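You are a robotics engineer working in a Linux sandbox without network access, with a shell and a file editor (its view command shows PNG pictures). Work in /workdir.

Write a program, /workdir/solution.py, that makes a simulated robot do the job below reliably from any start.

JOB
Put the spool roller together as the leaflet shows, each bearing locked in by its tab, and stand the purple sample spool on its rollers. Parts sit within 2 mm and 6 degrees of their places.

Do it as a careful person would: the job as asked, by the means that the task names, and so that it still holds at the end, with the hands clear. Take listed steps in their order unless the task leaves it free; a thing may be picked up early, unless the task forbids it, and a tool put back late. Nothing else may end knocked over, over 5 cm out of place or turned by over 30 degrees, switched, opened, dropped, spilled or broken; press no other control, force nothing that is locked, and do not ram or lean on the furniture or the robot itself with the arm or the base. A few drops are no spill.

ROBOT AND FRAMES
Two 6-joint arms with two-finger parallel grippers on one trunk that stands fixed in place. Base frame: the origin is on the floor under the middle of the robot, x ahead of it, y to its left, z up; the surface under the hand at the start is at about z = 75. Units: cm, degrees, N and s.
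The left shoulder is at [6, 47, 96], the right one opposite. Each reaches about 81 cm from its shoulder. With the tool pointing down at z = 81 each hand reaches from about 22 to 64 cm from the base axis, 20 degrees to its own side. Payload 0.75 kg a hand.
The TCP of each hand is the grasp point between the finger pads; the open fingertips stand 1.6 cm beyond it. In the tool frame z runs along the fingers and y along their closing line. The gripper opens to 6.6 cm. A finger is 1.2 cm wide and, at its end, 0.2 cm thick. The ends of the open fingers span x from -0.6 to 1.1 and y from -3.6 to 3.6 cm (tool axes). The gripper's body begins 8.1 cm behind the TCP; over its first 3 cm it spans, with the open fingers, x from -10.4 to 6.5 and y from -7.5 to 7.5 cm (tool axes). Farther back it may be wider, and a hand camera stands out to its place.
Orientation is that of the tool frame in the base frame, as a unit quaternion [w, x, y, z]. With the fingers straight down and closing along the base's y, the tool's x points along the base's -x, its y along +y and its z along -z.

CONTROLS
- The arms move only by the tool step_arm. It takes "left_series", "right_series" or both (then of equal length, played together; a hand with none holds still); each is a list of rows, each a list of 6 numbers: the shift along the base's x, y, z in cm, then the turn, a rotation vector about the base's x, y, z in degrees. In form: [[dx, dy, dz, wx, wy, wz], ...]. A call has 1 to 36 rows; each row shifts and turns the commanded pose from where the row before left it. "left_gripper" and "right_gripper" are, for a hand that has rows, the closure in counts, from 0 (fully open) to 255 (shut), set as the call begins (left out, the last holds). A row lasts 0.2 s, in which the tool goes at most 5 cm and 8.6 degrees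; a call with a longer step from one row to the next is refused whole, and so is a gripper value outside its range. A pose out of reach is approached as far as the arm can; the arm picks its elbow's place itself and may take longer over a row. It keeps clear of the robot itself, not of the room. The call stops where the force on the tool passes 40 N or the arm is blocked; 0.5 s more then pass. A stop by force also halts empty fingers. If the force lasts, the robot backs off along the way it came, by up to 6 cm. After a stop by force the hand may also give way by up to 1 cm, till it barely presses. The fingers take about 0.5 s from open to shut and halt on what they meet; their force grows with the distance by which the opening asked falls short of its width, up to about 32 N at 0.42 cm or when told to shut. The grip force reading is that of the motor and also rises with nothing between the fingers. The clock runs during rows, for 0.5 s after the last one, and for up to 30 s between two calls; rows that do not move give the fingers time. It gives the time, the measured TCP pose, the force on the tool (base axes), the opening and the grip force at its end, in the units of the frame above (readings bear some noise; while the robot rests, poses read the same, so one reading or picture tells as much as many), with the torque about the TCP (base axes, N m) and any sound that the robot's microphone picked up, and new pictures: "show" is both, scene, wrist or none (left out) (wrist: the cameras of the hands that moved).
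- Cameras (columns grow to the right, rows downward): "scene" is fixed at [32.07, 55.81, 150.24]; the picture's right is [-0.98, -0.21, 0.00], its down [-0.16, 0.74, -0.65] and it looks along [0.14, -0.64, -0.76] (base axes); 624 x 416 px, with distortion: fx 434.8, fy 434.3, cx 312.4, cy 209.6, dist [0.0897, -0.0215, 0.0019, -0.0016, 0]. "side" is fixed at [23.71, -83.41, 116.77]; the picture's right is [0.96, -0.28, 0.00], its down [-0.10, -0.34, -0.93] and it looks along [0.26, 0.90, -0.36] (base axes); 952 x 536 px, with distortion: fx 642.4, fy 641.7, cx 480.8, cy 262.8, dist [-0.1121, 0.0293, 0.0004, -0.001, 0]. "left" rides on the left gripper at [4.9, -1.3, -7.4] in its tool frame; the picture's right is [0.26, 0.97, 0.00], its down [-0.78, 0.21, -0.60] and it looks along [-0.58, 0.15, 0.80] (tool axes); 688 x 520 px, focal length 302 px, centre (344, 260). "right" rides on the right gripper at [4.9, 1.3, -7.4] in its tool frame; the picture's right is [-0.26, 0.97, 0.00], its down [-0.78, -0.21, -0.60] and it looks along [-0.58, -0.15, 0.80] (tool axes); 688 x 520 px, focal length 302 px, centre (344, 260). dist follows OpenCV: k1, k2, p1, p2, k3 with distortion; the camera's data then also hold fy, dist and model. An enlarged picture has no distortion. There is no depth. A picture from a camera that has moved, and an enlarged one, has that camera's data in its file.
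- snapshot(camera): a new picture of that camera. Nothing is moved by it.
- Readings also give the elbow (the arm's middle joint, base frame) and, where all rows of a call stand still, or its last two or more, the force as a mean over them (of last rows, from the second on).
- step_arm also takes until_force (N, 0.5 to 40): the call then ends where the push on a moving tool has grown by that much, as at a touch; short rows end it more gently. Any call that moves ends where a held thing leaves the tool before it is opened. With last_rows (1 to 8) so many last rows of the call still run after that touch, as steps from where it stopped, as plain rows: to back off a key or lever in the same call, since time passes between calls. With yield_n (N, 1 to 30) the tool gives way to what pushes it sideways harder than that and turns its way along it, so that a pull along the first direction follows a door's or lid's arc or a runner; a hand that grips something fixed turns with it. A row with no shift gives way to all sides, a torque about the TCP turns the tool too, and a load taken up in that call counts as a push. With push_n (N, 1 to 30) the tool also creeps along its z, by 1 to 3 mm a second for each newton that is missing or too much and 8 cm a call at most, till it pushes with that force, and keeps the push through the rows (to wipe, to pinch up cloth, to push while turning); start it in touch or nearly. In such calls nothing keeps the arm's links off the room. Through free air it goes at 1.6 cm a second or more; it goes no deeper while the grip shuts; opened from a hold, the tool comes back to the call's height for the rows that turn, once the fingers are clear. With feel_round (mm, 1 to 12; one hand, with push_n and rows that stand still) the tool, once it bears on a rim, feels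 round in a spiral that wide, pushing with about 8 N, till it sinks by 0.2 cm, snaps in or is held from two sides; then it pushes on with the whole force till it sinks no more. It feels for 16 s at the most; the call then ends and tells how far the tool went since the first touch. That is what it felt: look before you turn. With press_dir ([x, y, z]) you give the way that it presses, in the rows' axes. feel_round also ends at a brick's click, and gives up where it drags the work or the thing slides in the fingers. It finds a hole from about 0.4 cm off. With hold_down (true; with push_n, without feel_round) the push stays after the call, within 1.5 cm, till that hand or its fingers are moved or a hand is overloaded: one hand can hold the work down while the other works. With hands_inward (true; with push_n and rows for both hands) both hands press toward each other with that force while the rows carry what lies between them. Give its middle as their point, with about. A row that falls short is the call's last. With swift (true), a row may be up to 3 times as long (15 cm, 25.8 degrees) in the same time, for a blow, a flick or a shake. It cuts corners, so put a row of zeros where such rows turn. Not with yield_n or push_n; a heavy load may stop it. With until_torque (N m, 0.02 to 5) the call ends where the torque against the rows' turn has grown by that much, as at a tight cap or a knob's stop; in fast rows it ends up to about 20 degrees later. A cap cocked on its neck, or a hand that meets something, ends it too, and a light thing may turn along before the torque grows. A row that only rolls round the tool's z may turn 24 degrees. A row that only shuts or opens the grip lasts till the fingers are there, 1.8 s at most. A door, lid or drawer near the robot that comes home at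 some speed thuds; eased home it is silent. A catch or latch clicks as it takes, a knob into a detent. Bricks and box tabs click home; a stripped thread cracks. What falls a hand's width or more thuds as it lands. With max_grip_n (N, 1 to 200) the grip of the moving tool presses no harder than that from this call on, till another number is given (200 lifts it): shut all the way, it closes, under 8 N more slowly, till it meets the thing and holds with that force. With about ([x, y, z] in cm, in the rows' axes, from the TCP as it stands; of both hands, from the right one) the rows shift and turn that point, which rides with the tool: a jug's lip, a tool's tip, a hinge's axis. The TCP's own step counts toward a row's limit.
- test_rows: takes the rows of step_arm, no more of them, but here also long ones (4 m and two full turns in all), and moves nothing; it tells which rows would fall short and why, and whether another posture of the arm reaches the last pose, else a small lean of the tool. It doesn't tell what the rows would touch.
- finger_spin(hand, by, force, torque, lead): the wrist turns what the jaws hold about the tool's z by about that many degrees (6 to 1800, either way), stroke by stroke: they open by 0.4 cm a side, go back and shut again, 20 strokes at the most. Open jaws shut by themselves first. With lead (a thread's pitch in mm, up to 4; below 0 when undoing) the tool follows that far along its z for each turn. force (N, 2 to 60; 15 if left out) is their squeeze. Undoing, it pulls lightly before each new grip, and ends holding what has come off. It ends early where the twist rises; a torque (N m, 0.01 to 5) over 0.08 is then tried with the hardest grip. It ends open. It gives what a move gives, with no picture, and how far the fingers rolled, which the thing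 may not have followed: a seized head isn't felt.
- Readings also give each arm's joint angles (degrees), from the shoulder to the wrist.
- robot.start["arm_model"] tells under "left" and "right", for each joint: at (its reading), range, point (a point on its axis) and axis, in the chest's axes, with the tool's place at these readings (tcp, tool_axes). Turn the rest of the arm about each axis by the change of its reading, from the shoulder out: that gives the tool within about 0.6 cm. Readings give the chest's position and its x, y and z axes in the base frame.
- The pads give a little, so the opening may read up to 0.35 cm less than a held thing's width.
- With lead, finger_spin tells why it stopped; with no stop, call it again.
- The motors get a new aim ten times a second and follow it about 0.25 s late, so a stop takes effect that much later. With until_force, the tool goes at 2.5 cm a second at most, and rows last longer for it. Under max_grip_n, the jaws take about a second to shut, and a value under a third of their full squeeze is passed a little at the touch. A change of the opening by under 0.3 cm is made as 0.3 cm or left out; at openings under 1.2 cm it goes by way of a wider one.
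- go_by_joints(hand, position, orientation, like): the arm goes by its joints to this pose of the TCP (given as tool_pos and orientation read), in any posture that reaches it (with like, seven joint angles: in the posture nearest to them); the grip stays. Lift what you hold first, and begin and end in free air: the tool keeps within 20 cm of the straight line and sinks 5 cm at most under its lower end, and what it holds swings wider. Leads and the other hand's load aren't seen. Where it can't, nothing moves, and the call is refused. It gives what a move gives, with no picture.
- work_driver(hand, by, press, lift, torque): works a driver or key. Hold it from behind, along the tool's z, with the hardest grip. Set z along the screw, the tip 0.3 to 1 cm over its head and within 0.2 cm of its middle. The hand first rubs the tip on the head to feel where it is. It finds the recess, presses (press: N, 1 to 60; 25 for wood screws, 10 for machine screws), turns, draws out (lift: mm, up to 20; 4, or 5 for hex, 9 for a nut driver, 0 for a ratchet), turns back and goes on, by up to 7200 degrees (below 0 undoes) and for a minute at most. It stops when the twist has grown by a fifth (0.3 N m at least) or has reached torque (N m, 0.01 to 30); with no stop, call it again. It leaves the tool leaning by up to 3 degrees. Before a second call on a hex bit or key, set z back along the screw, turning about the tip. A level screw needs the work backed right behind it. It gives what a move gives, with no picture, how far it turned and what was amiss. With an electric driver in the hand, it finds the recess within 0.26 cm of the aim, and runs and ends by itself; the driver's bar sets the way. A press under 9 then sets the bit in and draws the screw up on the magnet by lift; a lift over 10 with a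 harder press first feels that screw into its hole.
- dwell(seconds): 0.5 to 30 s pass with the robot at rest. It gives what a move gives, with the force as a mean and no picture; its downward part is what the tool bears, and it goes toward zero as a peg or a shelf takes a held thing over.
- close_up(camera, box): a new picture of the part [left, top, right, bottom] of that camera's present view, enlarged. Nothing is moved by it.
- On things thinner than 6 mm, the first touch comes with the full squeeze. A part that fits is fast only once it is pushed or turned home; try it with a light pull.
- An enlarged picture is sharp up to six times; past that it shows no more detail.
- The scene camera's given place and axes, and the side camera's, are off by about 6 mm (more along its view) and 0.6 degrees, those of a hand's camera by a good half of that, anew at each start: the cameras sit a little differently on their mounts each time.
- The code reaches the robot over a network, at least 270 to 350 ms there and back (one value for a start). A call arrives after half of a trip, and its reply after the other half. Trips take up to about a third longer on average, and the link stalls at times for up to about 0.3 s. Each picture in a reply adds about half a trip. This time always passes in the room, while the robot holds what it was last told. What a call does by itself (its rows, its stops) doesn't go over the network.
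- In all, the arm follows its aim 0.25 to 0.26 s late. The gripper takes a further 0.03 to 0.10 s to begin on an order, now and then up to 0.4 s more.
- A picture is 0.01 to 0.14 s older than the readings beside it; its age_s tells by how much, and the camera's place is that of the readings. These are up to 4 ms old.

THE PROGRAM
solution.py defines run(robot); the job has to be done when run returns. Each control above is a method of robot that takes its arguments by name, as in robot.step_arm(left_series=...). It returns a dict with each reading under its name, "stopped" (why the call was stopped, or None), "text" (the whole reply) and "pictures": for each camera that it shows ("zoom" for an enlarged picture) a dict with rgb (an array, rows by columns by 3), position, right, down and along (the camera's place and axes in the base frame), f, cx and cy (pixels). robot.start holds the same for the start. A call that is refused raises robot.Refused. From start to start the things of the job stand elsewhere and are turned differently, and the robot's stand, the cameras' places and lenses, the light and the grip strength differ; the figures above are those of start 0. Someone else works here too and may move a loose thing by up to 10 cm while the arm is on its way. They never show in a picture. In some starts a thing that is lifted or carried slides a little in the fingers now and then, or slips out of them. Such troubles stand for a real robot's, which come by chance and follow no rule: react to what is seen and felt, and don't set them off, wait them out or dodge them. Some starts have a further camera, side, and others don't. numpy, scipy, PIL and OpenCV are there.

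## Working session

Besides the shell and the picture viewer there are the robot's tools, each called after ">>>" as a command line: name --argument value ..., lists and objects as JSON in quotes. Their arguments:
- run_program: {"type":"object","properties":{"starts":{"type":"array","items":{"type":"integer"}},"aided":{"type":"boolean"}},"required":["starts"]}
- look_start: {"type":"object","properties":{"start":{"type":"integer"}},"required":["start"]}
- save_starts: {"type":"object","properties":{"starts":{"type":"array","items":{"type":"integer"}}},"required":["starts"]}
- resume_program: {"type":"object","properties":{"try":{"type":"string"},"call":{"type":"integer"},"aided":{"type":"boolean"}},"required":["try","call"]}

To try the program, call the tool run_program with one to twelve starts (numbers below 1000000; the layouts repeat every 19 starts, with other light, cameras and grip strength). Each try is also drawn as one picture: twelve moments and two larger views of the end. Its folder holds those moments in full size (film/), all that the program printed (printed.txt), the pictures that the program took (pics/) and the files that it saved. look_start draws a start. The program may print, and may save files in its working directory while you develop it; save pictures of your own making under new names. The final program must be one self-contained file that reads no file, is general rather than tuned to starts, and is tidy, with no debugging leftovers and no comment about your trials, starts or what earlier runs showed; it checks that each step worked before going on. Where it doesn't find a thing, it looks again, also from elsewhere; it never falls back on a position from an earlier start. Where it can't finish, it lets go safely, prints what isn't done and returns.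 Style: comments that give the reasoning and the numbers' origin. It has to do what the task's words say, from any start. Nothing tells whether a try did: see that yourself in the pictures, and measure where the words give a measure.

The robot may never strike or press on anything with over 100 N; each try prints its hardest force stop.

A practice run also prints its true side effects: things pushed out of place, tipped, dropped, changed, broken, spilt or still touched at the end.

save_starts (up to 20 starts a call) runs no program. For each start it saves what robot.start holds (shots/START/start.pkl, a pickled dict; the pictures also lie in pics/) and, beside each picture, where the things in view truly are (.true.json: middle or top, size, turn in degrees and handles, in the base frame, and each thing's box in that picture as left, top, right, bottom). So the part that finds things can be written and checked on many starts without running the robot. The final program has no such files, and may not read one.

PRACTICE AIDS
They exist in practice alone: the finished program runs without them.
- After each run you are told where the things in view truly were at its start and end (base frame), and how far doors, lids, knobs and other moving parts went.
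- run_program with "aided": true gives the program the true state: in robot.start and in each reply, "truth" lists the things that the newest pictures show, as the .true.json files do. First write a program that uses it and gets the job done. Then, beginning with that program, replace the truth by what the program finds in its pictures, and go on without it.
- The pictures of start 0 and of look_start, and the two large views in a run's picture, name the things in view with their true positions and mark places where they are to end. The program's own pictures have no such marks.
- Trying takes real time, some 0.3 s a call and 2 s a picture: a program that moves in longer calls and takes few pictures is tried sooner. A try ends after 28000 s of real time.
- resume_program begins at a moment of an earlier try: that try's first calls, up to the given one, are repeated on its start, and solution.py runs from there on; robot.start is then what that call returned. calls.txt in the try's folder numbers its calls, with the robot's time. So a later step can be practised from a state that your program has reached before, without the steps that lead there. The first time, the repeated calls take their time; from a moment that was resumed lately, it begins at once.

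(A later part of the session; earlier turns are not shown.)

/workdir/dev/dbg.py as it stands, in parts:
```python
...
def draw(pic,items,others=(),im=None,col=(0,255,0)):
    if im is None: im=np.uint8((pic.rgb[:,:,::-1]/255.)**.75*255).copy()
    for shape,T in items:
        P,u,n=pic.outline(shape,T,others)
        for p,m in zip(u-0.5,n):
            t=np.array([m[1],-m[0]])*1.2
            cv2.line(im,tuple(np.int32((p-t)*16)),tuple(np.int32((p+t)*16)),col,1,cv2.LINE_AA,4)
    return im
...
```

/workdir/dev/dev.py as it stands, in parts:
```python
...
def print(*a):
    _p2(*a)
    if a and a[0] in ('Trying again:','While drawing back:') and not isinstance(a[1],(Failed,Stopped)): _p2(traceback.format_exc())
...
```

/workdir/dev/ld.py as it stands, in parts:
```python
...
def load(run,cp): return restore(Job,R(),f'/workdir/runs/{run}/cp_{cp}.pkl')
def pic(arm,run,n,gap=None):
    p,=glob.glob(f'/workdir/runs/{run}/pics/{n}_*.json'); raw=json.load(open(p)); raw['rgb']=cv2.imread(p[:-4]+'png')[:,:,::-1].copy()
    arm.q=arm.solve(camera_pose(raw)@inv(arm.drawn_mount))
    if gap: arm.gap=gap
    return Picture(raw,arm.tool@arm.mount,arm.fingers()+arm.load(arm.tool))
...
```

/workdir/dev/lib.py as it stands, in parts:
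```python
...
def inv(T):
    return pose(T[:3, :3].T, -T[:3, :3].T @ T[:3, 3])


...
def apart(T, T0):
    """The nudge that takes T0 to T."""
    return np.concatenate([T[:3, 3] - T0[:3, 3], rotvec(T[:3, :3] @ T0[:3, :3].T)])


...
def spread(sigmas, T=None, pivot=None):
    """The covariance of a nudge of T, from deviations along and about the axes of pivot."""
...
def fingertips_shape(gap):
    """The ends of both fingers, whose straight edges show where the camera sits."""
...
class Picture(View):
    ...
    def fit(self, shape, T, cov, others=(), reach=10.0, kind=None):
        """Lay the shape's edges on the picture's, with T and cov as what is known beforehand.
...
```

```bash
cd /workdir/dev; sed -n 300,580p src/90_job.py; cat ld.py
```

```text
            return self.tool_for(arm, place, x * side, y, RIMS[TAB] - dip, motion=about((1.5 * side, 0, 0), turn))

        def corner():
            """Where that corner has got to, in the same terms; z is negative under the rim."""
            tab = inv(self.base.T @ place.T) @ arm.tool @ arm.hold
            return carry(tab, (1.5 * side, 0, 0)) * (side, 1, 1) - (1.5, 0, RIMS[TAB])

        # Tilted by 18 degrees, the second corner stays 9 mm higher and so over the rails.
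        side = min((1, -1), key=lambda side: strain(arm, tool(side, 0, 0, 0, 18)))
        # How far the tab hangs out of the fingers shows by a touch on top of the frame.
        arm.move(tool(side, -0.4, -TAB_Y, -0.9, 18), speed=1.5)
        arm.settle(tool(side, -0.4, -TAB_Y, -0.9, 18))
        arm.glide(tool(side, -0.4, -TAB_Y, 0.35, 18))
        arm.hold = inv(arm.tool) @ shifted(arm.tool @ arm.hold, -np.clip(corner()[2], -0.2, 0.6) * UP)
        # The corner goes down in the open between the lips, where a miss of 3 mm does no harm.
        arm.glide(tool(side, -0.4, -TAB_Y, -0.6, 18), tool(side, -0.75, 0.45, -0.6, 18), speed=0.6)
        arm.settle(tool(side, -0.75, 0.45, -0.6, 18), carry(arm.hold, (1.5 * side, 0, 0)))
        arm.glide(tool(side, -0.75, 0.45, 0.55, 18), speed=0.35)
        # The frame sways in its slot, by up to 4 mm at the top, before it stops the blade.
        face = 0.3
        for count in range(6):
            self.lean_on(arm, place, tool(side, -0.75, face - 0.18, 0.55, 18), -0.4 * Y)
            before, face = face, corner()[1]
            # Friction in the joints can feel like the face, so a stop well short of it has to be repeated.
            if face > before - 0.08 and (face < 0.1 or count > 1):
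                break
        if not -0.75 < face < 0.35 or corner()[2] > -0.25:
            raise Failed('the tab does not find the face of the frame')
        # 1 N holds the blade to its post; twice that would push the base along.
        hug = np.array([0.9 * side, -0.4, 0])
        self.lean_on(arm, place, tool(side, -0.15, face, 0.55, 18), hug)
        # The second corner clears its post from a tilt of 10 degrees on, if swung from 1 degree in to 2 out.
        for swing in (0.7, 3, -1.5, 5):
            for x, dip, tilt in ((-0.08, 0.42, 10), (-0.03, 0.42, 5), (-0.03, 0.85, 3.5)):
                self.lean_on(arm, place, tool(side, x, face, dip, tilt, swing), hug)
            if corner()[2] < -0.42:
                break
        else:
            raise Failed('the tab does not go in')
        self.lean_on(arm, place, tool(side, 0, face + 0.05, 1.1, 0, swing / 2), -UP)
        if corner()[2] > -0.75:
            # It stands on the bearing, 5 mm under the rim: lift it, and go down along the rails' lips instead.
            for dip, down in ((0.3, 0), (1.1, 1)):
                self.lean_on(arm, place, tool(side, 0, face + 0.3, dip, 0), (0, 0.6, -down))
        # Outside the lips the blade would be 6 mm from the face.
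        if corner()[1] > face + 0.5:
            raise Failed('the tab is not between its rails')
        self.seat(arm, place)

    def seat(self, arm, place):
        """Go down to the seat in steps too short to build up much force, and rock the part if it binds."""
        x, y, top = self.offset(arm, place)
        for z in np.linspace(top, -0.2, 1 + math.ceil(abs(top + 0.2) / 0.8))[1:]:
            arm.glide(self.tool_for(arm, place, x, y, z), speed=0.35)
            if self.offset(arm, place)[2] > z + 0.45:
                break
        # 1.5 N sideways frees the part and is too little to shift the base, which the 6 N hold down.
        for x, y in ((0, 0), (1, 0), (-1, 0), (0, 1), (0, -1), (0, 0)):
            if self.offset(arm, place)[2] < 0.15:
                return
            arm.press(self.base.T[:3, :3] @ (1.5 * x, 1.5 * y, -6))
        # Less than this may be a slide in the fingers. Drawn out again, a part that is home could
        # wedge and take the whole assembly along; so it is let go, and the picture decides.
        if self.offset(arm, place)[2] > 0.8:
            raise Failed(f'the {place.kind.name} does not go down')

    def build_in(self, group):
        """Put one more part of this group at its place."""
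        free, kind = [place for place in group if not place.thing], group[0].kind
        goals = [self.base.T @ place.T for place in free]
        arm = self.holder() or self.fetch(kind, goals)
        place, thing = free[self.bring(arm, goals, RIMS[kind] + 2)], arm.held
        self.line_up(arm, place)
        ways_in = {FRAME: self.end_in, ROLLER: self.tilt_in, BEARING: self.cradle, TAB: self.corner_in,
                   GUIDE: self.straight_in, SPOOL: self.centre_in}
        ways_in[kind](arm, place)
        self.let_go(arm)
        place.thing, thing.seat = thing, place.T
        self.inspect(arm, place)

    def sits(self, arm, place):
        """Whether a picture shows the part at its place, or None if it shows too little of it.

        A bearing may be anywhere along its cradle, and canted. The spool has play between the
        rollers' flanges, but leans only where it stands on one of them.
        """
        thing, kind, T0 = place.thing, place.kind, self.base.T @ place.T
        picture = arm.picture(thing.centre, thing.shape.radius + 1.1)
        others = self.blockers(arm, picture, thing)
        # With the four deviations allowed below, any other part may be 3 mm or 8 degrees off. The slots
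        # leave it less than that, and a part that has not gone in is off by 5 mm or more.
        starts, slide, cant = [np.eye(4)], 0.08, 2
        if kind is BEARING:
            ways = [(y, 0, 0) for y in np.arange(BEARING_Y, 1.9, 0.27)] + [(0.5, *turn) for turn in polygon(0, 13, 8)]
            starts, slide, cant = [pose((x, 0, z), (y - CRADLE_Y) * Y) for y, x, z in ways], 2, 20
        elif kind is FRAME:
            # With one end left on the rim, its other end would still fit.
            starts += [about((5.2 * side, 0, 0), (0, 5.5 * side, 0)) for side in (1, -1)]
        elif kind is SPOOL:
            starts, slide, cant = [pose(at=y * Y) for y in (-0.2, 0, 0.2)], 0.15, 0.6
        fit = picture.best_fit(kind, [T0 @ T for T in starts], [spread([0.05, 0.1, 0.05, 3, 3, 3], T0)], others)

        def believed(view):
            # In the shade an empty housing is as red as a seal, and has a round edge too.
            return (picture.shows(kind, fit[0], fit[2], others, view)
                    and (kind is not BEARING or picture.steely(fit[0], others)))

        if kind is BEARING and not believed(0):
            # On the cradle it may also lean against the rails, or on the stub.
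            slumped = [T0 @ pose((x, 0, z)) for x in (-20, 10, 25, 40) for z in (-25, 0, 25)]
            fit = max(fit, picture.match(kind, slumped, 0.8, others), key=lambda fit: picture.merit(kind, fit, others))
        T, misfit = fuse(T0, spread([0.08, slide, 0.08, cant, cant, cant], T0), *fit[:2])
        if misfit > 4 or not believed(0.3):
            return None if picture.in_view(kind.shape, fit[0], others) < 0.36 else False
        if kind is BEARING:
            thing.seat = inv(self.base.T) @ T
            self.set_base(self.base.T)
        return True

    def inspect(self, arm, place):
        """Check that a part sits at its place, from other sides too if need be; else note where it is."""
        thing, place.unchecked, doubts = place.thing, True, 0
        # First from where the hand is, if that shows enough; then from outside the part's own frame.
        for turn in (None, -40, 10, -80):
            if turn is None:
                view, hiding = View(arm.tool @ arm.mount), arm.fingers() + self.bodies(thing)
                if norm(view.camera[:3, 3] - thing.centre) > 30 or view.in_view(thing.shape, thing.T, hiding) < 0.25:
                    continue
            else:
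                arm = self.facing(thing)
                if not self.view(arm, thing.centre, arm.sight(thing.centre, turn, 38), 14 + 2 * thing.shape.radius):
                    continue
            self.locate(arm, place.anchors)
            verdict = self.sits(arm, place)
            if verdict:
                doubts = 0
                break
            doubts += verdict is False
        place.unchecked = False
        if doubts:
            place.thing, thing.seat = None, None
            if not self.look(arm, thing, 1.5):
                self.find_again(thing)
            raise Failed(f'the {thing.kind.name} does not sit right')

    def stand_by(self, pushers):
        """Bring each hand before the bearing on its side; the nearer one first, as it is in the other's way."""
        for p in sorted(pushers, key=lambda p: norm((p.arm.tool[:3, 3] - self.base.centre)[:2])):
            self.travel(p.arm, p.tool(*STAND_BY), alone=False)

    def push_home(self, pair):
        """Push two facing bearings in with both hands at once, so that the base stays where it is."""
        pair, pushers = sorted(pair, key=lambda place: -place.thing.centre[1]), []
        self.stand_by([Pusher(arm, place, self.base.T) for arm, place in zip(self.arms, pair)])
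        for arm, place in zip(self.arms, pair):
            self.inspect(arm, place)
            pushers.append(Pusher(arm, place, self.base.T))
        self.stand_by(pushers)
        for p in pushers:
            p.choose_spot(*PUSH_ROUNDS[0][:2])
            p.arm.move(p.tool(p.out + 1.6, 1.0), gap=0, rest=3)
            p.arm.move(p.tool(p.out + 0.6), speed=1)
            p.arm.settle(p.tool(p.out + 0.6))
        for height, righting, force in PUSH_ROUNDS:
            least, idle = math.inf, 0
            for p in pushers:
                p.choose_spot(height, righting)
            # Steps of 3 mm along the cradle and of 1.4 mm in the pocket, till two in a row gain nothing.
            while idle < 2:
                out = push(pushers, 0.3 if 1.2 < least < math.inf else 0.14, force if idle else 0.3)
                least, idle = min(least, out), idle + 1 if out > least - 0.04 else 0
            push(pushers, -0.3, 0)
            if least < BEARING_Y - 0.03:
                break
        for p in pushers:
            p.arm.glide(p.tool(max(1.5, p.tip[1] + 0.5), 0.4), speed=0.5)
            p.arm.move(p.tool(*STAND_BY))
            p.arm.grip(OPEN)
        # The push squeezes the frames too, which may shift the other pair.
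        self.inspect_bearings()
        if not all(place.home for place in pair):
            raise Failed('a bearing does not go home')

    def inspect_bearings(self):
        """Measure how far in each bearing is that has been set."""
        for place in self.places:
            if place.kind is BEARING and place.thing:
                self.inspect(self.facing(place.thing), place)

    def get_ready(self):
        """Calibrate the arms and find all parts."""
        for arm in self.arms:
            arm.take_aim()
        for arm in self.arms:
            self.park(arm)
        self.calibrate()
        self.survey()

    def next_step(self):
        """The first thing in the leaflet's order that is not done, as a function, or None."""
        if not self.trays:
            return self.get_ready
        if not self.base:
            return self.place_base
        for place in self.places:
            if place.unchecked:
                return functools.partial(self.inspect, self.facing(place.thing), place)
        for group in self.groups:
            if not all(place.thing for place in group):
                return functools.partial(self.build_in, group)
            if not all(place.home for place in group):
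                return functools.partial(self.push_home, group)
        return None

    def recover(self, failures):
        """Draw back from where a step failed, and see to a part that is lost or won't go in.

        After every third failure in a row, a held part is laid down, to be taken afresh.
        """
        for arm in self.arms:
            thing, T = arm.held, arm.tool
            if thing and arm.gap < arm.grasp.width / 2:
                arm.put_off()
                thing.T = thing.kind.settled(thing.T, self.floor(thing.centre, thing.kind))
                arm.move(shifted(T, 3 * UP), speed=1)
                self.find_again(thing)
            elif T[2, 3] < TABLE + 9 or clearance(arm.body(T, arm.gap), self.bodies()) < 1:
                arm.move(shifted(T, 3 * UP) if thing else back_off(T, 4), speed=1)
        if self.holder() and failures % 3 == 0:
            kind = self.holder().held.kind
            self.put_aside(self.holder())
            if kind is TAB and failures:
                # A bearing that has crept out would bar the tab's way.
                self.inspect_bearings()

    def work(self):
        """Do step after step; one that fails is taken up again from what is seen then.

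        It gives up after ten failures in a row, which is three fresh grasps, or after thirty in all.
        """
        in_a_row = 0
        for _ in range(30):
            try:
                if in_a_row:
                    self.recover(in_a_row)
                while step := self.next_step():
                    step()
                    in_a_row = 0
                return
            except Exception as trouble:
                print('Trying again:', trouble)
                in_a_row += 1
                if in_a_row > 9:
                    return

    def leave(self):
        """Lay down what a hand still holds, and take both hands out of the way."""
        for _ in range(3):
            try:
                if self.next_step():
                    self.recover(0)
                for arm in sorted(self.arms, key=lambda arm: abs(arm.tool[1, 3])):
                    self.park(arm)
                return
            except Exception as trouble:
                print('While drawing back:', trouble)

    def undone(self):
        """How many parts of each name are not at their places."""
        return collections.Counter(place.kind.name for place in self.places
                                   if not place.thing or place.unchecked or not place.home)


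def run(robot):
    job = Job(robot)
    job.work()
    job.leave()
    if job.undone():
        print('Not in place:', ', '.join(f'{count} x {name}' for name, count in job.undone().items()))
    else:
        print('The spool roller is put together, and the spool stands on its rollers.')
import sys,json,glob; sys.path.insert(0,'/workdir/dev')
exec(open('/workdir/dev/lib.py').read()); exec(open('/workdir/dev/dbg.py').read())
_src=open('/workdir/dev/dev.py').read(); exec(_src[:_src.index('def wrap')])
START=pickle.load(open('/workdir/shots/0/start.pkl','rb'))
class R: start=START; n=0; Refused=KeyError
def load(run,cp): return restore(Job,R(),f'/workdir/runs/{run}/cp_{cp}.pkl')
def pic(arm,run,n,gap=None):
    p,=glob.glob(f'/workdir/runs/{run}/pics/{n}_*.json'); raw=json.load(open(p)); raw['rgb']=cv2.imread(p[:-4]+'png')[:,:,::-1].copy()
    arm.q=arm.solve(camera_pose(raw)@inv(arm.drawn_mount))
    if gap: arm.gap=gap
    return Picture(raw,arm.tool@arm.mount,arm.fingers()+arm.load(arm.tool))
def picno(run,n):
    k=sum(1 for l in open(f'/workdir/runs/{run}/calls.txt') if l.split()[0].isdigit() and int(l.split()[0])<=n and l.split()[-1] in('close_up','snapshot'))
    return sorted((f.split('/')[-1].split('_')[0] for f in glob.glob(f'/workdir/runs/{run}/pics/*.json') if '/000_' not in f),key=int)[k-1]
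```

```bash
cd /workdir/runs; sed -n 1,70p 042_start152/printed.txt | cut -c1-200; ls 042_start152 | head -40; cat ../dev/dev.py | head -120
```

```text
calls.txt
cp_0.pkl
cp_107.pkl
cp_135.pkl
cp_177.pkl
cp_208.pkl
cp_239.pkl
cp_270.pkl
cp_319.pkl
cp_351.pkl
cp_384.pkl
cp_428.pkl
cp_459.pkl
cp_464.pkl
cp_508.pkl
cp_528.pkl
cp_563.pkl
cp_598.pkl
cp_627.pkl
cp_673.pkl
film
film.png
log.txt
p001_rec_frame_y.jpg
p002_rec_frame_y.jpg
p003_rec_spool_y.jpg
p004_rec_tab_y.jpg
p005_rec_tab_n.jpg
p006_rec_tab_n.jpg
p007_rec_tab_n.jpg
p008_rec_tab_n.jpg
p009_rec_tab_n.jpg
p010_rec_roller_y.jpg
p011_rec_bearing_y.jpg
p012_rec_bearing_n.jpg
p013_rec_bearing_y.jpg
p014_rec_bearing_n.jpg
p015_rec_tab_y.jpg
p016_rec_tab_y.jpg
p017_rec_guide_y.jpg
# ---- dev helpers
import traceback,os,sys
class Proxy:
    def __init__(s,robot): s.r=robot; s.start=robot.start; s.Refused=robot.Refused; s.n=0; s.t=0; s.pics=0
    def __getattr__(s,k):
        f=getattr(s.r,k)
        def g(**a):
            s.n+=1; r=f(**a); s.t=r.get('t',s.t); s.pics+=k in('snapshot','close_up')
            snd=[l for l in r.get('text','').split('\n') if any(w in l.lower() for w in ('click','sound','hear','thud','snap'))]
            if snd and k=='step_arm': print('   SOUND',s.n,snd)
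            if r.get('stopped'): print('   STOPPED',s.n,r['stopped'])
            for l in r.get('text','').split('\n'):
                if 'out of reach' in l: print('   SHORT',s.n,l[:170])
            return r
        return g
KINDS={k.name:k for k in PARTS}
NP=[0]; LAST={}; JOB=[]
def keep(name,pic,items=(),others=(),raw=False):
    NP[0]+=1; n=f'p{NP[0]:03d}_{name}'
    cv2.imwrite(n+'.jpg',draw(pic,items,others),[1,85])
    if raw: cv2.imwrite(n+'.png',pic.rgb[:,:,::-1]); pickle.dump(dict(f=pic.f,cx=pic.centre[0],cy=pic.centre[1],camera=pic.camera,fingers=[T for _,T in pic.fingers],T=[T for _,T in items]),open(n+'.pkl','wb'))
    return n
def places(b): return [b.foot]+[p for g in b.groups for p in g]
def checkpoint(b,name=''):
    ix=lambda t: b.things.index(t) if t in b.things else None
    pickle.dump(dict(n=b.robot.n,arms=[dict(errors=a.errors,aim=a.aim,sag=a.sag,esag=a.empty_sag,drawn=a.drawn_mount,held=ix(a.held),hold=a.hold,grasp=a.grasp and tuple(a.grasp),q=a.q,gap=a.gap) for a in b.arms],
        things=[(t.kind.name,t.T,t.seat) for t in b.things],trays=b.trays,places=[ix(p.thing) for p in places(b)]),open(f'cp_{b.robot.n}.pkl','wb'))
    print('== CP',b.robot.n,name,'t %.0f cpu %.0f pics %d'%(b.robot.t,time.process_time(),b.robot.pics))
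def restore(cls,robot,path):
    d=pickle.load(open(path,'rb')); robot.n=d['n']
    pics={a:dict(right=(1,0,0),down=(0,1,0),along=(0,0,1),position=(0,0,0)) for a in('left','right')}
    st=dict(robot.start,pictures=pics)
    for a,s in zip(('left','right'),d['arms']):
        for k,v in (('_orientation',(0,0,1,0)),('_tool_pos',(35,0,100)),('_finger_gap',s.get('gap',OPEN)),('_contact_force',(0,0,0))): st.setdefault(a+k,v)
    robot.start=st; b=cls(robot)
    b.things=[Thing(KINDS[k],T) for k,T,c in d['things']]; b.trays=d['trays']
    b.walls.append((CLUTTER, pose(at=(max(tray[0, 3] for tray in b.trays), 0, 0))))
    for t,x in zip(b.things,d['things']): t.seat=x[2]
    for p,i in zip(places(b),d.get('places',[])):
        if i is not None:
            p.thing=b.things[i]
    for a,s in zip(b.arms,d['arms']):
        a.drawn_mount=s['drawn']; a.set_errors(s['errors']); a.aim=s['aim']; a.sag=s['sag']; a.empty_sag=s.get('esag',s['sag']); a.hold=s['hold']; a.held=None if s['held'] is None else b.things[s['held']]; a.q=s['q']
        a.grasp=s.get('grasp') and Grasp(*s['grasp'])
    return b
def wrap(cls,name,after=None,before=None):
    f=getattr(cls,name)
    def g(self,*a,**k):
        if before: before(self,*a,**k)
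        try: r=f(self,*a,**k)
        except Failed:
            if after and name in('see_hold','inspect'): after(self,'FAIL',*a,**k)
            raise
        if after: after(self,r,*a,**k)
        return r
    setattr(cls,name,g)
def _bf(pic,r,kind,starts,cov,others):
    if len(starts)==28: LAST['alt']=(round(r[2],2),round(pic.merit(kind,r,others),2)); return
    LAST['alt']=''; LAST.update(prev=LAST.get('share',0),pic=pic,kind=kind,shape=kind.shape,T=r[0],share=r[2],others=others,start=starts[-1])
wrap(Picture,'best_fit',_bf)
def last(name,raw=False):
    L=LAST; return 'sp %.2f sh %.2f vw %.2f col %.2f '%(L['pic'].spill(L['kind'],L['T'],L['others']),L['share'],L['pic'].in_view(L['shape'],L['T'],L['others']),L['pic'].coloured(L['kind'],L['T'],L['others']))+keep(name,L['pic'],[(L['shape'],L['T'])],L['others'],raw)
lean=lambda T: round(angle(T[:3,2],-UP))
wrap(Bench,'recognise',lambda b,r,arm,kind,*a: print('  recognise',arm.name,kind.name,'YES' if r else 'no',carry(LAST['T'],kind.shape.centre),last('rec_'+kind.name+('_y' if r else '_n'))))
wrap(Bench,'scan',lambda b,r,arm,target,*a: print('  scan',arm.name,target,'t %.0f cpu %.0f'%(b.robot.t,time.process_time()),[k.name for k in b.missing()]))
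wrap(Calibration,'solve',lambda c,r: print('  cal',c.views[-1][0].name,c.views[-1][2],'mis %.1f max %.1f'%(r[-1],r.max())))
wrap(Bench,'view',lambda b,r,arm,target,way,d: r or print('  no view',arm.name,target,way,d))
wrap(Bench,'look',lambda b,r,arm,thing,reach,picture=None: (picture is None) and print('  look',thing.kind.name,r,thing.centre,apart(thing.T,LAST['was']),last('look_'+thing.kind.name)),lambda b,arm,thing,*a: LAST.update(was=thing.T))
wrap(Bench,'find_again',None,lambda b,t: print('  FIND AGAIN',t.kind.name,t.centre))
wrap(Hands,'take',lambda b,r,p: print('  took gap %.2f'%p.arm.gap,'miss',apart(inv(p.arm.hold),p.grasp.pose)),lambda b,p: print(' take',b.robot.n,p.arm.name,p.thing.kind.name,'cost %.1f w %.2f gap %.2f lean'%(p.cost,p.grasp.width,p.grasp.gap),lean(p.thing.T@p.grasp.pose),p.thing.centre))
wrap(Hands,'see_hold',lambda b,r,arm: print('  hold',b.robot.n,r,apart(arm.hold,LAST['hold']),'raw',apart(inv(arm.tool)@LAST['T'],LAST['hold']),'lean',lean(arm.tool),LAST['alt'],last('hold')),lambda b,arm: LAST.update(hold=arm.hold))
wrap(Hands,'drag',lambda b,r,base,goal: print('  dragged',base.centre,heading(base.T)),lambda b,base,goal: print(' drag',b.robot.n,base.centre,heading(base.T)))
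wrap(Hands,'put_down',None,lambda b,arm,spots: print(' put_down',b.robot.n,arm.held.kind.name,spots[0][:3,3]))
wrap(Job,'see_assembly',lambda b,r,arm,*a: print('  assembly',b.robot.n,arm.name,bool(r),apart(b.base.T,LAST['base']),'z %.2f'%b.base.T[2,3],'whole %.2f'%LAST['prev'],last('asm')),lambda b,*a: LAST.update(base=b.base.T))
def _full(b,arm,place): return apart(inv(b.base.T@place.T)@arm.tool@arm.hold,np.eye(4))
CUR={}
wrap(Arm,'take_aim',None,lambda a: print('  take_aim',a.robot.n,a.name,'q',a.q,'slack',a.aim-a.q-a.droop(a.q),'sag',a.sag))
wrap(Arm,'grip',lambda a,r,gap: gap==0 and print('  shut %.2f'%a.gap))
wrap(Job,'seat',None,lambda b,*a: print('  seat',b.robot.n))
for _n in ('centre_in','end_in','tilt_in','cradle','corner_in'): wrap(Job,_n,lambda b,*a: CUR.clear(),(lambda n: lambda b,arm,place: (CUR.update(b=b,place=place),print(' ',n,b.robot.n)))(_n))
def _after(tag): return lambda arm,*a,**k: CUR and arm.held and print('    ',tag,arm.robot.n,_full(CUR['b'],arm,CUR['place']),'F',np.round(arm.force,1))
wrap(Arm,'glide',_after('glide')); wrap(Arm,'press',_after('press')); wrap(Job,'lean_on',lambda b,r,arm,*a: _after('lean ')(arm))
wrap(Job,'recover',None,lambda b,n: (CUR.clear(),print('  recover',b.robot.n,[(round(a.gap,2),apart(inv(LAST['G'])@a.tool,np.eye(4))) for a in b.arms if a is LAST.get('taker')])))
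wrap(Hands,'take',None,lambda b,p: LAST.update(G=p.thing.T@p.grasp.pose,taker=p.arm))
def _col(pic,r,kind,T,others=(),unseen=0.0):
    if unseen and sys._getframe(2).f_code.co_name=='take': print('  last look %.2f'%r,keep('lastlook',pic,[(kind.shape,T)],others))
wrap(Picture,'coloured',_col)
wrap(Job,'sits',lambda b,r,arm,place: print('  sits',b.robot.n,arm.name,place.kind.name,r,apart(inv(b.base.T@place.T)@LAST['T'],np.eye(4)),'out %.2f'%place.out if place.kind is BEARING else '',last('sits')))
_push=push
def push(ps,step,force):
    r=_push(ps,step,force); print('     push',step,force,'-> %.2f'%r,*[p.tip for p in ps],*[np.round(p.arm.force,1) for p in ps]); return r
wrap(Job,'next_step',lambda b,r: checkpoint(b,r and (r.__name__ if not hasattr(r,'func') else r.func.__name__+' '+(r.args[-1] if r.func.__name__=='inspect' else r.args[0][0]).kind.name)))
def finish(b,f):
    try: f()
    except BaseException: print(traceback.format_exc())
    NF[0]=-99; b.leave(); print('undone',dict(b.undone()))
    print('END t %.0f cpu %.0f calls %d pics %d'%(b.robot.t,time.process_time(),b.robot.n,b.robot.pics),'built',len(b.built()))
NF=[0]
def _abort(b,n):
    NF[0]+=1
    if NF[0]>0 and (NF[0]>9 or n>6 or b.robot.t>2600): raise KeyboardInterrupt('dev abort')
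wrap(Job,'recover',None,_abort)
_p2=print
def print(*a):
    _p2(*a)
    if a and a[0] in ('Trying again:','While drawing back:') and not isinstance(a[1],(Failed,Stopped)): _p2(traceback.format_exc())
wrap(Job,'straight_in',lambda b,r,arm,place: place.kind is GUIDE and CUR.clear(),lambda b,arm,place: (CUR.update(b=b,place=place),print('  straight_in',b.robot.n)))
def _lg(b,arm):
    if arm.held.kind is SPOOL and arm.held.centre[2]>0: CUR.update(b=b,place=b.places[-1]) if b.base else None
wrap(Hands,'let_go',lambda b,r,arm: CUR.clear(),_lg)
wrap(Arm,'grip',lambda a,r,gap: _after('open ')(a))
```

```bash
cd /workdir/dev; grep -n "def fingertips_shape" -A22 src/20_shapes.py; grep -n "FINGER" -B1 -A12 src/20_shapes.py | head -90; cat dbg.py
```

```text
345:def fingertips_shape(gap):
346-    """The ends of both fingers, whose straight edges show where the camera sits."""
347-    s = Shape(0.15)
348-    for side in (-1, 1):
349-        tip, middle = finger_sections(side, gap)[:2]
350-        s.loft(tip, middle, edges=False)
351-        for i in range(4):
352-            s.line(tip[i - 1], tip[i], drawn=True)
353-            s.line(tip[i], tip[i] + 0.7 * (middle[i] - tip[i]), drawn=True)
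354-    return s.done()
355-
356-
357-def palm_shape():
358-    """The fingers' rail, the camera, the motor and the wrist: a cross within the body's given spans."""
359-    s = Shape(0.8)
360-    s.box(-2.4, 2.4, -7.6, 7.6, -10.4, -7.7)
361-    s.box(2.4, 6.6, -2.5, 2.5, -9.9, -7.1)
362-    s.box(-10.8, 3, -2.7, 2.7, -14.4, -9.9)
363-    s.box(-4, 4, -4, 4, -24, -14.4)
364-    return s.done()
365-
366-
367-def block(*bounds):
322-# Its inner face leans, so the tip touches first.
323:FINGER = [(1.6, -0.145, 0.85, 0, 0.155), (-2.5, -1.65, 1.64, 0.4, 2.0),
324-          (-3.6, -2.6, 2.6, 0.5, 3.1), (-8.1, -2.7, 2.7, 0.9, 3.6)]
325-
326-
327-def finger_sections(side, gap=0.0):
328-    """The corners of those cross-sections, for the finger on one side."""
329-    return [np.array([(x1, y0, z), (x0, y0, z), (x0, y1, z), (x1, y1, z)]) * [1, side, 1] + [0, side * gap / 2, 0]
330:            for z, x0, x1, y0, y1 in FINGER]
331-
332-
333-def finger_shape(side):
334-    s = Shape(0.2)
335-    sections = finger_sections(side)
336-    s.loft(*sections[:2])
337-    s.spacing = 1.0
338-    s.loft(np.vstack(sections[1:3]), sections[3], edges=False)
339-    for i, k in itertools.product(range(4), (2, 3)):
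340-        s.line(sections[k][i], sections[k][i - 1], drawn=True)
341-        s.line(sections[k][i], sections[k - 1][i], drawn=True)
342-    return s.done()
--
372-
373:FINGERS = {side: finger_shape(side) for side in (-1, 1)}
374-PALM = palm_shape()
375-FOREARM_BODY = block(-3, 3, -3, 3, 0, 30)
376-# The beam that carries the arms, grown by the 2 cm that the robot keeps from itself.
377-TRUNK = block(0, 17.5, -60, 60, 70, 84.5)
378-# The leaflet and other people's things stand at the back of the bench; x counts from the trays' middles.
379-CLUTTER = block(20, 24, -60, 60, TABLE, 100)
380-
381-
import pickle, time
np.set_printoptions(precision=2, suppress=True, linewidth=170)
def draw(pic,items,others=(),im=None,col=(0,255,0)):
    if im is None: im=np.uint8((pic.rgb[:,:,::-1]/255.)**.75*255).copy()
    for shape,T in items:
        P,u,n=pic.outline(shape,T,others)
        for p,m in zip(u-0.5,n):
            t=np.array([m[1],-m[0]])*1.2
            cv2.line(im,tuple(np.int32((p-t)*16)),tuple(np.int32((p+t)*16)),col,1,cv2.LINE_AA,4)
    return im
def heading(T): return math.atan2(T[1,0],T[0,0])/RAD
```

```bash
cd /workdir/runs; grep -n "cal \|== CP" 042_start152/log.txt | head -36; head -5 042_start152/calls.txt; sed -n 1,110p 042_start152/calls.txt | awk '{printf "%s:%s ",$1,$NF}'; ls 042_start152/pics | head -70 | tr '\n' ' '
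```

```text
1:== CP 0 get_ready t 0 cpu 1 pics 0
8:  cal left 0 mis 0.1 max 0.1
9:  cal left 0 mis 0.2 max 0.2
10:  cal left 0 mis 0.2 max 0.3
11:  cal left 0 mis 0.4 max 0.5
12:  cal left 0 mis 0.9 max 0.9
13:  cal left 0 mis 0.5 max 0.9
14:  cal left None mis 0.6 max 1.0
15:  cal left 0 mis 1.0 max 1.0
16:  cal left 0 mis 1.2 max 1.2
17:  cal left None mis 0.6 max 1.2
18:  cal right 1 mis 0.0 max 1.2
19:  cal right 1 mis 0.2 max 1.2
20:  cal right 1 mis 0.1 max 1.2
21:  cal right 1 mis 0.4 max 1.2
22:  cal right 1 mis 0.2 max 1.2
23:  cal right 1 mis 0.8 max 1.2
24:  cal right None mis 1.6 max 1.6
25:  cal right 1 mis 1.1 max 1.8
26:  cal right 1 mis 1.2 max 2.6
27:  cal right None mis 1.2 max 1.6
28:  cal right 0 mis 0.2 max 1.7
29:  cal right 0 mis 0.4 max 1.6
30:  cal left 1 mis 0.3 max 1.6
31:  cal left 1 mis 0.9 max 1.6
67:== CP 107 place_base t 270 cpu 57 pics 63
76:== CP 135 build_in frame t 321 cpu 58 pics 68
100:== CP 177 build_in frame t 405 cpu 64 pics 77
119:== CP 208 build_in roller t 467 cpu 68 pics 84
137:== CP 239 build_in roller t 536 cpu 72 pics 91
155:== CP 270 build_in bearing t 603 cpu 76 pics 98
190:== CP 319 build_in bearing t 689 cpu 102 pics 123
206:== CP 351 build_in bearing t 766 cpu 108 pics 130
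221:== CP 384 push_home bearing t 836 cpu 113 pics 137
249:== CP 428 build_in bearing t 911 cpu 121 pics 145
264:== CP 459 build_in bearing t 973 cpu 126 pics 152
1 0.9 s go_by_joints
2 1.9 s go_by_joints
3 5.8 s step_arm
4 9.6 s step_arm
5 13.1 s step_arm
1:go_by_joints 2:go_by_joints 3:step_arm 4:step_arm 5:step_arm 6:close_up 7:close_up 8:step_arm 9:close_up 10:close_up 11:step_arm 12:close_up 13:step_arm 14:step_arm 15:close_up 16:step_arm 17:close_up 18:step_arm 19:close_up 20:step_arm 21:close_up 22:step_arm 23:close_up 24:step_arm 25:close_up 26:step_arm 27:close_up 28:step_arm 29:step_arm 30:close_up 31:close_up 32:step_arm 33:step_arm 34:close_up 35:step_arm 36:close_up 37:step_arm 38:close_up 39:step_arm 40:close_up 41:step_arm 42:close_up 43:step_arm 44:close_up 45:step_arm 46:close_up 47:step_arm 48:close_up 49:step_arm 50:close_up 51:close_up 52:step_arm 53:close_up 54:step_arm 55:close_up 56:step_arm 57:step_arm 58:close_up 59:step_arm 60:close_up 61:step_arm 62:step_arm 63:close_up 64:close_up 65:step_arm 66:close_up 67:close_up 68:close_up 69:close_up 70:close_up 71:close_up 72:close_up 73:close_up 74:close_up 75:close_up 76:close_up 77:close_up 78:step_arm 79:close_up 80:close_up 81:close_up 82:close_up 83:step_arm 84:close_up 85:close_up 86:close_up 87:close_up 88:step_arm 89:step_arm 90:close_up 91:close_up 92:step_arm 93:close_up 94:close_up 95:close_up 96:close_up 97:step_arm 98:close_up 99:step_arm 100:close_up 101:step_arm 102:close_up 103:close_up 104:step_arm 105:close_up 106:close_up 107:close_up 108:step_arm 109:close_up 110:close_up 000_left.json 000_left.png 000_right.json 000_right.png 000_scene.json 000_scene.png 000_side.json 000_side.png 008_zoom.json 008_zoom.png 009_zoom.json 009_zoom.png 012_zoom.json 012_zoom.png 013_zoom.json 013_zoom.png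 016_zoom.json 016_zoom.png 020_zoom.json 020_zoom.png 023_zoom.json 023_zoom.png 025_zoom.json 025_zoom.png 028_zoom.json 028_zoom.png 031_zoom.json 031_zoom.png 033_zoom.json 033_zoom.png 036_zoom.json 036_zoom.png 040_zoom.json 040_zoom.png 041_zoom.json 041_zoom.png 046_zoom.json 046_zoom.png 049_zoom.json 049_zoom.png 051_zoom.json 051_zoom.png 054_zoom.json 054_zoom.png 057_zoom.json 057_zoom.png 059_zoom.json 059_zoom.png 062_zoom.json 062_zoom.png 065_zoom.json 065_zoom.png 067_zoom.json 067_zoom.png 068_zoom.json 068_zoom.png 071_zoom.json 071_zoom.png 073_zoom.json 073_zoom.png 077_zoom.json 077_zoom.png 080_zoom.json 080_zoom.png 084_zoom.json 084_zoom.png 085_zoom.json 085_zoom.png 088_zoom.json 088_zoom.png 
```

```bash
cd /workdir/dev; cat > /tmp/vf.py <<'E'
import sys; sys.path.insert(0,'/workdir/dev')
from ld import *
import os
def finger_calls(run):
    # close_ups whose centre is at the fingertips: find by fit
    out=[]
    b=load(run,sorted(int(f[3:-4]) for f in os.listdir(f'/workdir/runs/{run}') if f.startswith('cp_'))[1])
    ns=sorted((f.split('/')[-1].split('_')[0] for f in glob.glob(f'/workdir/runs/{run}/pics/*.json') if '/000_' not in f),key=int)[:45]
    for n in ns:
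        p,=glob.glob(f'/workdir/runs/{run}/pics/{n}_*.json'); raw=json.load(open(p))
        out.append((n,round(raw['f']),round(raw['cx']),round(raw['cy'])))
    return b,out
b,o=finger_calls('042_start152'); print(o)
E
python3 /tmp/vf.py
```

```text
[('008', 449, 342, 386), ('009', 1257, 381, 537), ('012', 450, 342, 387), ('013', 1253, 414, 507), ('016', 677, 341, 468), ('020', 537, 343, 431), ('023', 986, 336, 601), ('025', 827, 341, 539), ('028', 903, 344, 574), ('031', 1136, 342, 640), ('033', 924, 349, 381), ('036', 822, 334, 547), ('040', 762, 335, 512), ('041', 639, 345, 345), ('046', 677, 347, 464), ('049', 531, 343, 429), ('051', 982, 375, 578), ('054', 845, 364, 513), ('057', 912, 374, 559), ('059', 1131, 376, 621), ('062', 970, 378, 372), ('065', 838, 377, 525), ('067', 759, 368, 500), ('068', 673, 370, 335), ('071', 1010, 387, 586), ('073', 1131, 372, 621), ('077', 1001, 346, 600), ('080', 1112, 353, 644), ('084', 570, 359, 441), ('085', 642, 324, 431), ('088', 576, 356, 448), ('089', 1808, 598, 1229), ('090', 1733, 338, 1344), ('091', 1807, 601, 1225), ('092', 1762, 362, 1324), ('093', 1746, 341, 1346), ('094', 1746, 341, 1346), ('096', 1209, 740, 674), ('097', 1807, 329, 681), ('098', 1807, 326, 681), ('099', 1824, 103, 676), ('100', 1824, 103, 676), ('103', 567, 347, 452), ('104', 1824, 972, 1226), ('105', 1807, 891, 867)]
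```

```bash
cd /workdir/dev; cat > /tmp/vf.py <<'E'
import sys; sys.path.insert(0,'/workdir/dev')
from ld import *
run='042_start152'
b=load(run,107)
print(b.left.errors[12:],b.right.errors[12:])
ims=[]
for arm,n,gap in ((b.left,'033',3.0),(b.left,'041',6.6),(b.right,'062',3.0),(b.right,'068',6.6)):
    p=pic(arm,run,n,gap)
    for g in (gap-0.1,gap-0.05,gap,gap+0.05,gap+0.1):
        sh=fingertips_shape(g)
        T,info,share=p.fit(sh,arm.tool,spread([0.15]*3+[0.4]*3),reach=12)
        print(arm.name,g,apart(inv(arm.tool)@T,np.eye(4)),round(share,2))
    sh=fingertips_shape(gap)
    T,info,share=p.fit(sh,arm.tool,spread([0.15]*3+[0.4]*3),reach=12)
    ims.append(draw(p,[(sh,T)]))
cv2.imwrite('/tmp/m.png',np.vstack([np.hstack(ims[:2]),np.hstack(ims[2:])]))
E
python3 /tmp/vf.py
```

```text
[-0.52  0.2   0.54 -0.04 -0.08  0.23] [-0.15  0.34  0.19 -0.11  0.03 -0.07]
left 2.9 [ 0.1  -0.03 -0.26 -0.38 -0.11 -0.23] 0.91
left 2.95 [ 0.04 -0.01 -0.11 -0.36 -0.14 -0.22] 0.95
left 3.0 [-0.02  0.01  0.04 -0.35 -0.17 -0.21] 0.98
left 3.05 [-0.08  0.03  0.19 -0.34 -0.2  -0.19] 1.0
left 3.1 [-0.14  0.04  0.34 -0.33 -0.22 -0.18] 0.98
left 6.5 [ 0.06 -0.   -0.15  0.03 -0.1   0.06] 0.98
left 6.55 [ 0.03  0.01 -0.08  0.07 -0.1   0.08] 0.97
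left 6.6 [-0.    0.02 -0.01  0.09 -0.1   0.09] 0.97
left 6.6499999999999995 [-0.03  0.03  0.06  0.1  -0.09  0.1 ] 0.97
left 6.699999999999999 [-0.06  0.03  0.13  0.1  -0.09  0.09] 0.97
right 2.9 [ 0.1   0.03 -0.26  0.77 -0.36  0.11] 0.93
right 2.95 [ 0.04 -0.   -0.11  0.73 -0.38  0.07] 0.93
right 3.0 [-0.03 -0.03  0.04  0.66 -0.4   0.03] 0.99
right 3.05 [-0.09 -0.06  0.2   0.62 -0.41 -0.02] 0.96
right 3.1 [-0.16 -0.08  0.36  0.62 -0.41 -0.04] 0.95
right 6.5 [ 0.06 -0.01 -0.17  0.34 -0.37 -0.24] 0.98
right 6.55 [ 0.03 -0.02 -0.09  0.33 -0.32 -0.25] 0.98
right 6.6 [-0.   -0.03 -0.02  0.31 -0.32 -0.27] 0.94
right 6.6499999999999995 [-0.04 -0.05  0.06  0.3  -0.3  -0.27] 0.93
right 6.699999999999999 [-0.07 -0.06  0.13  0.29 -0.29 -0.28] 0.93
```

View /tmp/m.png

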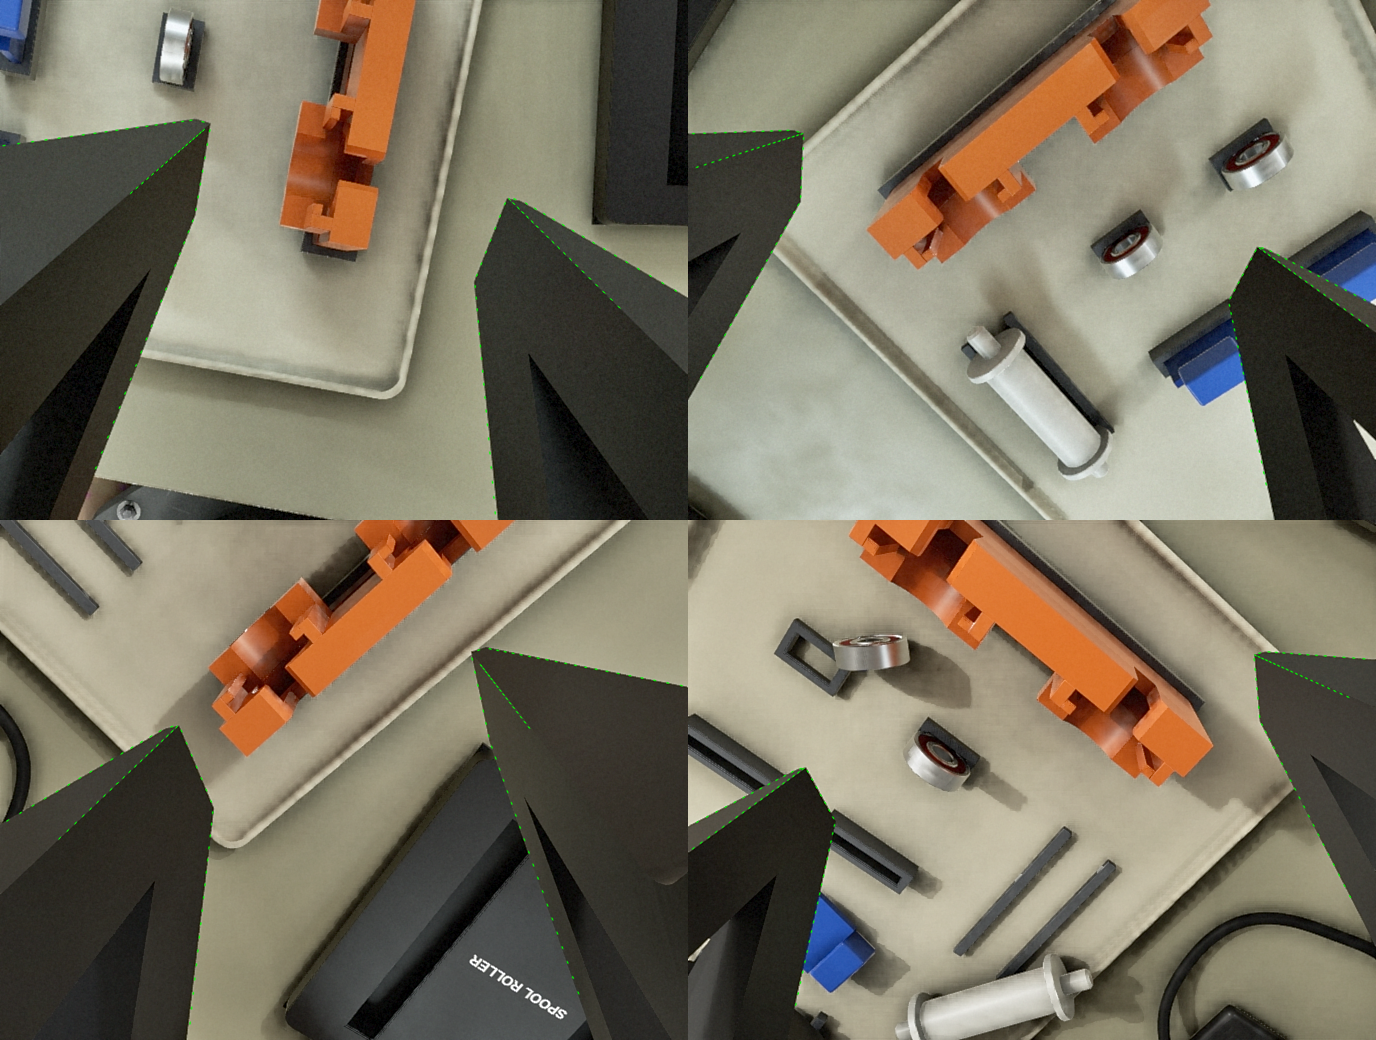

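```bash
cd /workdir/runs; cat /tmp/cr2.py; python3 /tmp/cr2.py 037 040 042 | tail -60
```

```text
import glob,re,sys,numpy as np
nums=lambda s: [np.array([float(x) for x in g.split()]) for g in re.findall(r'\[(.*?)\]',s)]
rows=[]
for d in sorted(sum((glob.glob('/workdir/runs/'+a+'*') for a in sys.argv[1:]),[])):
    L=open(d+'/log.txt').read().split('\n'); st=None
    for i,l in enumerate(L):
        if l.startswith('  hold'): H=nums(l); lean=int(re.search(r'lean (\d+)',l).group(1))
        if l.startswith('  assembly'): A=nums(l)[0]; Az=float(re.search(r' z (\S+)',l).group(1))
        if l.startswith('  took'): M=nums(l)[0]
        if l.startswith('  cradle'): st=dict(run=d[-12:],n=0,H=H[0],raw=H[1],lean=lean,call=l.split()[1],A1=A,z1=Az,M=M)
        elif st and l.startswith('     lean'): st['r']=nums(l)[0]; st['n']+=1
        elif st and l.startswith('Trying'): st=None
        elif st and l.startswith('  sits'):
            w=l.split(); st.update(arm=w[2],ok=w[4]=='True',s=nums(l)[0],A2=A,z2=Az); rows.append(st); st=None
for arm in('left','right'):
    R=[r for r in rows if r['arm']==arm and r['ok'] and abs(r['lean']-25)<4]
    dy=np.array([r['s'][1]-r['r'][1] for r in R])
    print(arm,len(R),dy.std())
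    for k in('H','raw','A1','A2','r','s','M'):
        F=np.array([r[k] for r in R]); print('  ',k,'corr',np.round([np.corrcoef(F[:,j],dy)[0,1] if F[:,j].std()>0 else 0 for j in range(6)],2),'mean',np.round(F.mean(0),2),'sd',np.round(F.std(0),2))
    for k in('z1','z2','n'): print('  ',k,np.round(np.corrcoef([r[k] for r in R],dy)[0,1],2))
import collections
by=collections.defaultdict(list)
for r in rows:
    if r['arm']=='right': by[r['run']].append('%.2f(%.2f)'%(r['s'][1]-r['r'][1],r['raw'][1]) if r['ok'] else 'FALL(%.2f)'%r['raw'][1])
print('; '.join(k[-3:]+' '+' '.join(v) for k,v in by.items()))
left 67 0.04058603890253609
   H corr [ 0.26  0.2   0.17 -0.1   0.08 -0.14] mean [-0.02  0.01  0.02 -0.17  0.41 -0.32] sd [0.03 0.01 0.04 0.09 0.38 0.19]
   raw corr [ 0.24  0.12  0.06 -0.05  0.01 -0.13] mean [-0.04  0.01  0.05 -0.19  0.52 -0.34] sd [0.05 0.01 0.04 0.1  1.07 0.18]
   A1 corr [ 0.19  0.01 -0.05  0.07 -0.14  0.24] mean [ 0.01 -0.04 -0.    0.06 -0.04 -0.16] sd [0.06 0.06 0.02 0.37 0.22 0.31]
   A2 corr [ 0.11 -0.35  0.25 -0.05 -0.16 -0.11] mean [ 0.   -0.02  0.   -0.12  0.   -0.06] sd [0.1  0.03 0.01 0.1  0.06 0.22]
   r corr [-0.09 -0.26 -0.07 -0.27 -0.01 -0.12] mean [ 0.01  0.02 -0.   -0.02 -0.04  0.  ] sd [0.05 0.05 0.06 0.12 0.15 0.19]
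   s corr [-0.11  0.49  0.35 -0.19  0.   -0.07] mean [-0.    0.05 -0.02 -0.47  0.   -0.14] sd [0.02 0.06 0.02 0.21 0.   0.6 ]
   M corr [-0.08 -0.01 -0.17  0.22  0.   -0.06] mean [-0.   -0.01  0.01 -0.02  0.    0.  ] sd [0.   0.05 0.06 0.14 0.   0.  ]
   z1 -0.07
   z2 0.07
   n 0.22
right 71 0.11131216793509428
   H corr [ 0.36 -0.64 -0.02  0.47  0.24  0.37] mean [-0.03 -0.    0.02  0.14  0.36  0.35] sd [0.08 0.04 0.05 0.17 0.43 0.26]
   raw corr [ 0.37 -0.62 -0.33  0.42  0.08  0.36] mean [-0.05 -0.01  0.07  0.16  0.52  0.36] sd [0.11 0.04 0.05 0.17 1.41 0.27]
   A1 corr [-0.36  0.06 -0.14 -0.04 -0.23 -0.2 ] mean [-0.01  0.02 -0.01  0.04  0.06  0.07] sd [0.07 0.06 0.02 0.26 0.25 0.37]
   A2 corr [ 0.26  0.31  0.2   0.12 -0.15 -0.02] mean [0.03 0.04 0.01 0.08 0.04 0.23] sd [0.18 0.06 0.01 0.14 0.07 0.43]
   r corr [-0.2  -0.08  0.1  -0.26  0.19 -0.16] mean [ 0.03  0.02  0.   -0.04  0.02  0.07] sd [0.07 0.05 0.05 0.14 0.18 0.19]
   s corr [ 0.18  0.9  -0.38  0.47  0.   -0.06] mean [-0.    0.06 -0.03 -0.23  0.   -0.25] sd [0.01 0.12 0.03 0.27 0.   0.69]
   M corr [ 0.09  0.09 -0.19  0.12  0.   -0.06] mean [-0.   -0.   -0.02 -0.    0.    0.  ] sd [0.01 0.06 0.07 0.15 0.   0.01]
   z1 -0.08
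   z2 0.03
   n 0.13
122 0.09(-0.01) -0.09(-0.01); 124 0.21(0.03) 0.04(0.03); 125 0.06(-0.01) 0.06(-0.02); 126 -0.03(0.01) -0.04(0.02); 129 0.05(-0.05) -0.13(-0.04) -0.02(-0.04); 130 0.25(-0.06) 0.21(-0.06); 131 -0.09(0.04) 0.02(0.04); 132 0.15(-0.03) 0.20(-0.04); 133 -0.06(0.05) -0.09(0.05); 134 0.18(-0.03) 0.15(-0.03); 135 0.09(-0.03) 0.09(-0.03); 136 -0.03(-0.00) -0.01(-0.00); 137 -0.13(0.03) -0.12(0.02); 138 -0.10(0.02) 0.22(0.02) 0.03(0.02); 139 0.03(0.01) -0.06(0.02); 140 0.02(0.03) -0.13(0.03); 141 0.12(-0.04) 0.05(-0.03); 142 0.20(-0.06) 0.23(-0.06); 143 0.07(-0.05) 0.06(-0.05); 144 0.06(-0.04) 0.19(-0.05); 145 0.03(-0.02) 0.04(-0.03); 146 0.14(-0.00) 0.08(-0.01); 147 0.12(-0.06) 0.16(-0.05); 148 -0.01(0.02) -0.02(0.03); 149 -0.21(0.03) -0.23(0.03); 150 -0.05(0.04) 0.04(0.05); 151 -0.08(0.05) -0.05(0.04); 152 FALL(-0.05) 0.15(-0.05); 153 0.19(-0.07) FALL(-0.06) 0.04(-0.06); 154 0.16(-0.04) 0.18(-0.03); 155 0.01(0.03) -0.04(0.02); 156 -0.02(-0.03) 0.05(0.01); 157 0.19(-0.06) -0.01(-0.06) 0.00(-0.04); 158 -0.08(0.02) -0.06(0.02); 159 -0.08(-0.02) 0.02(-0.02)
```

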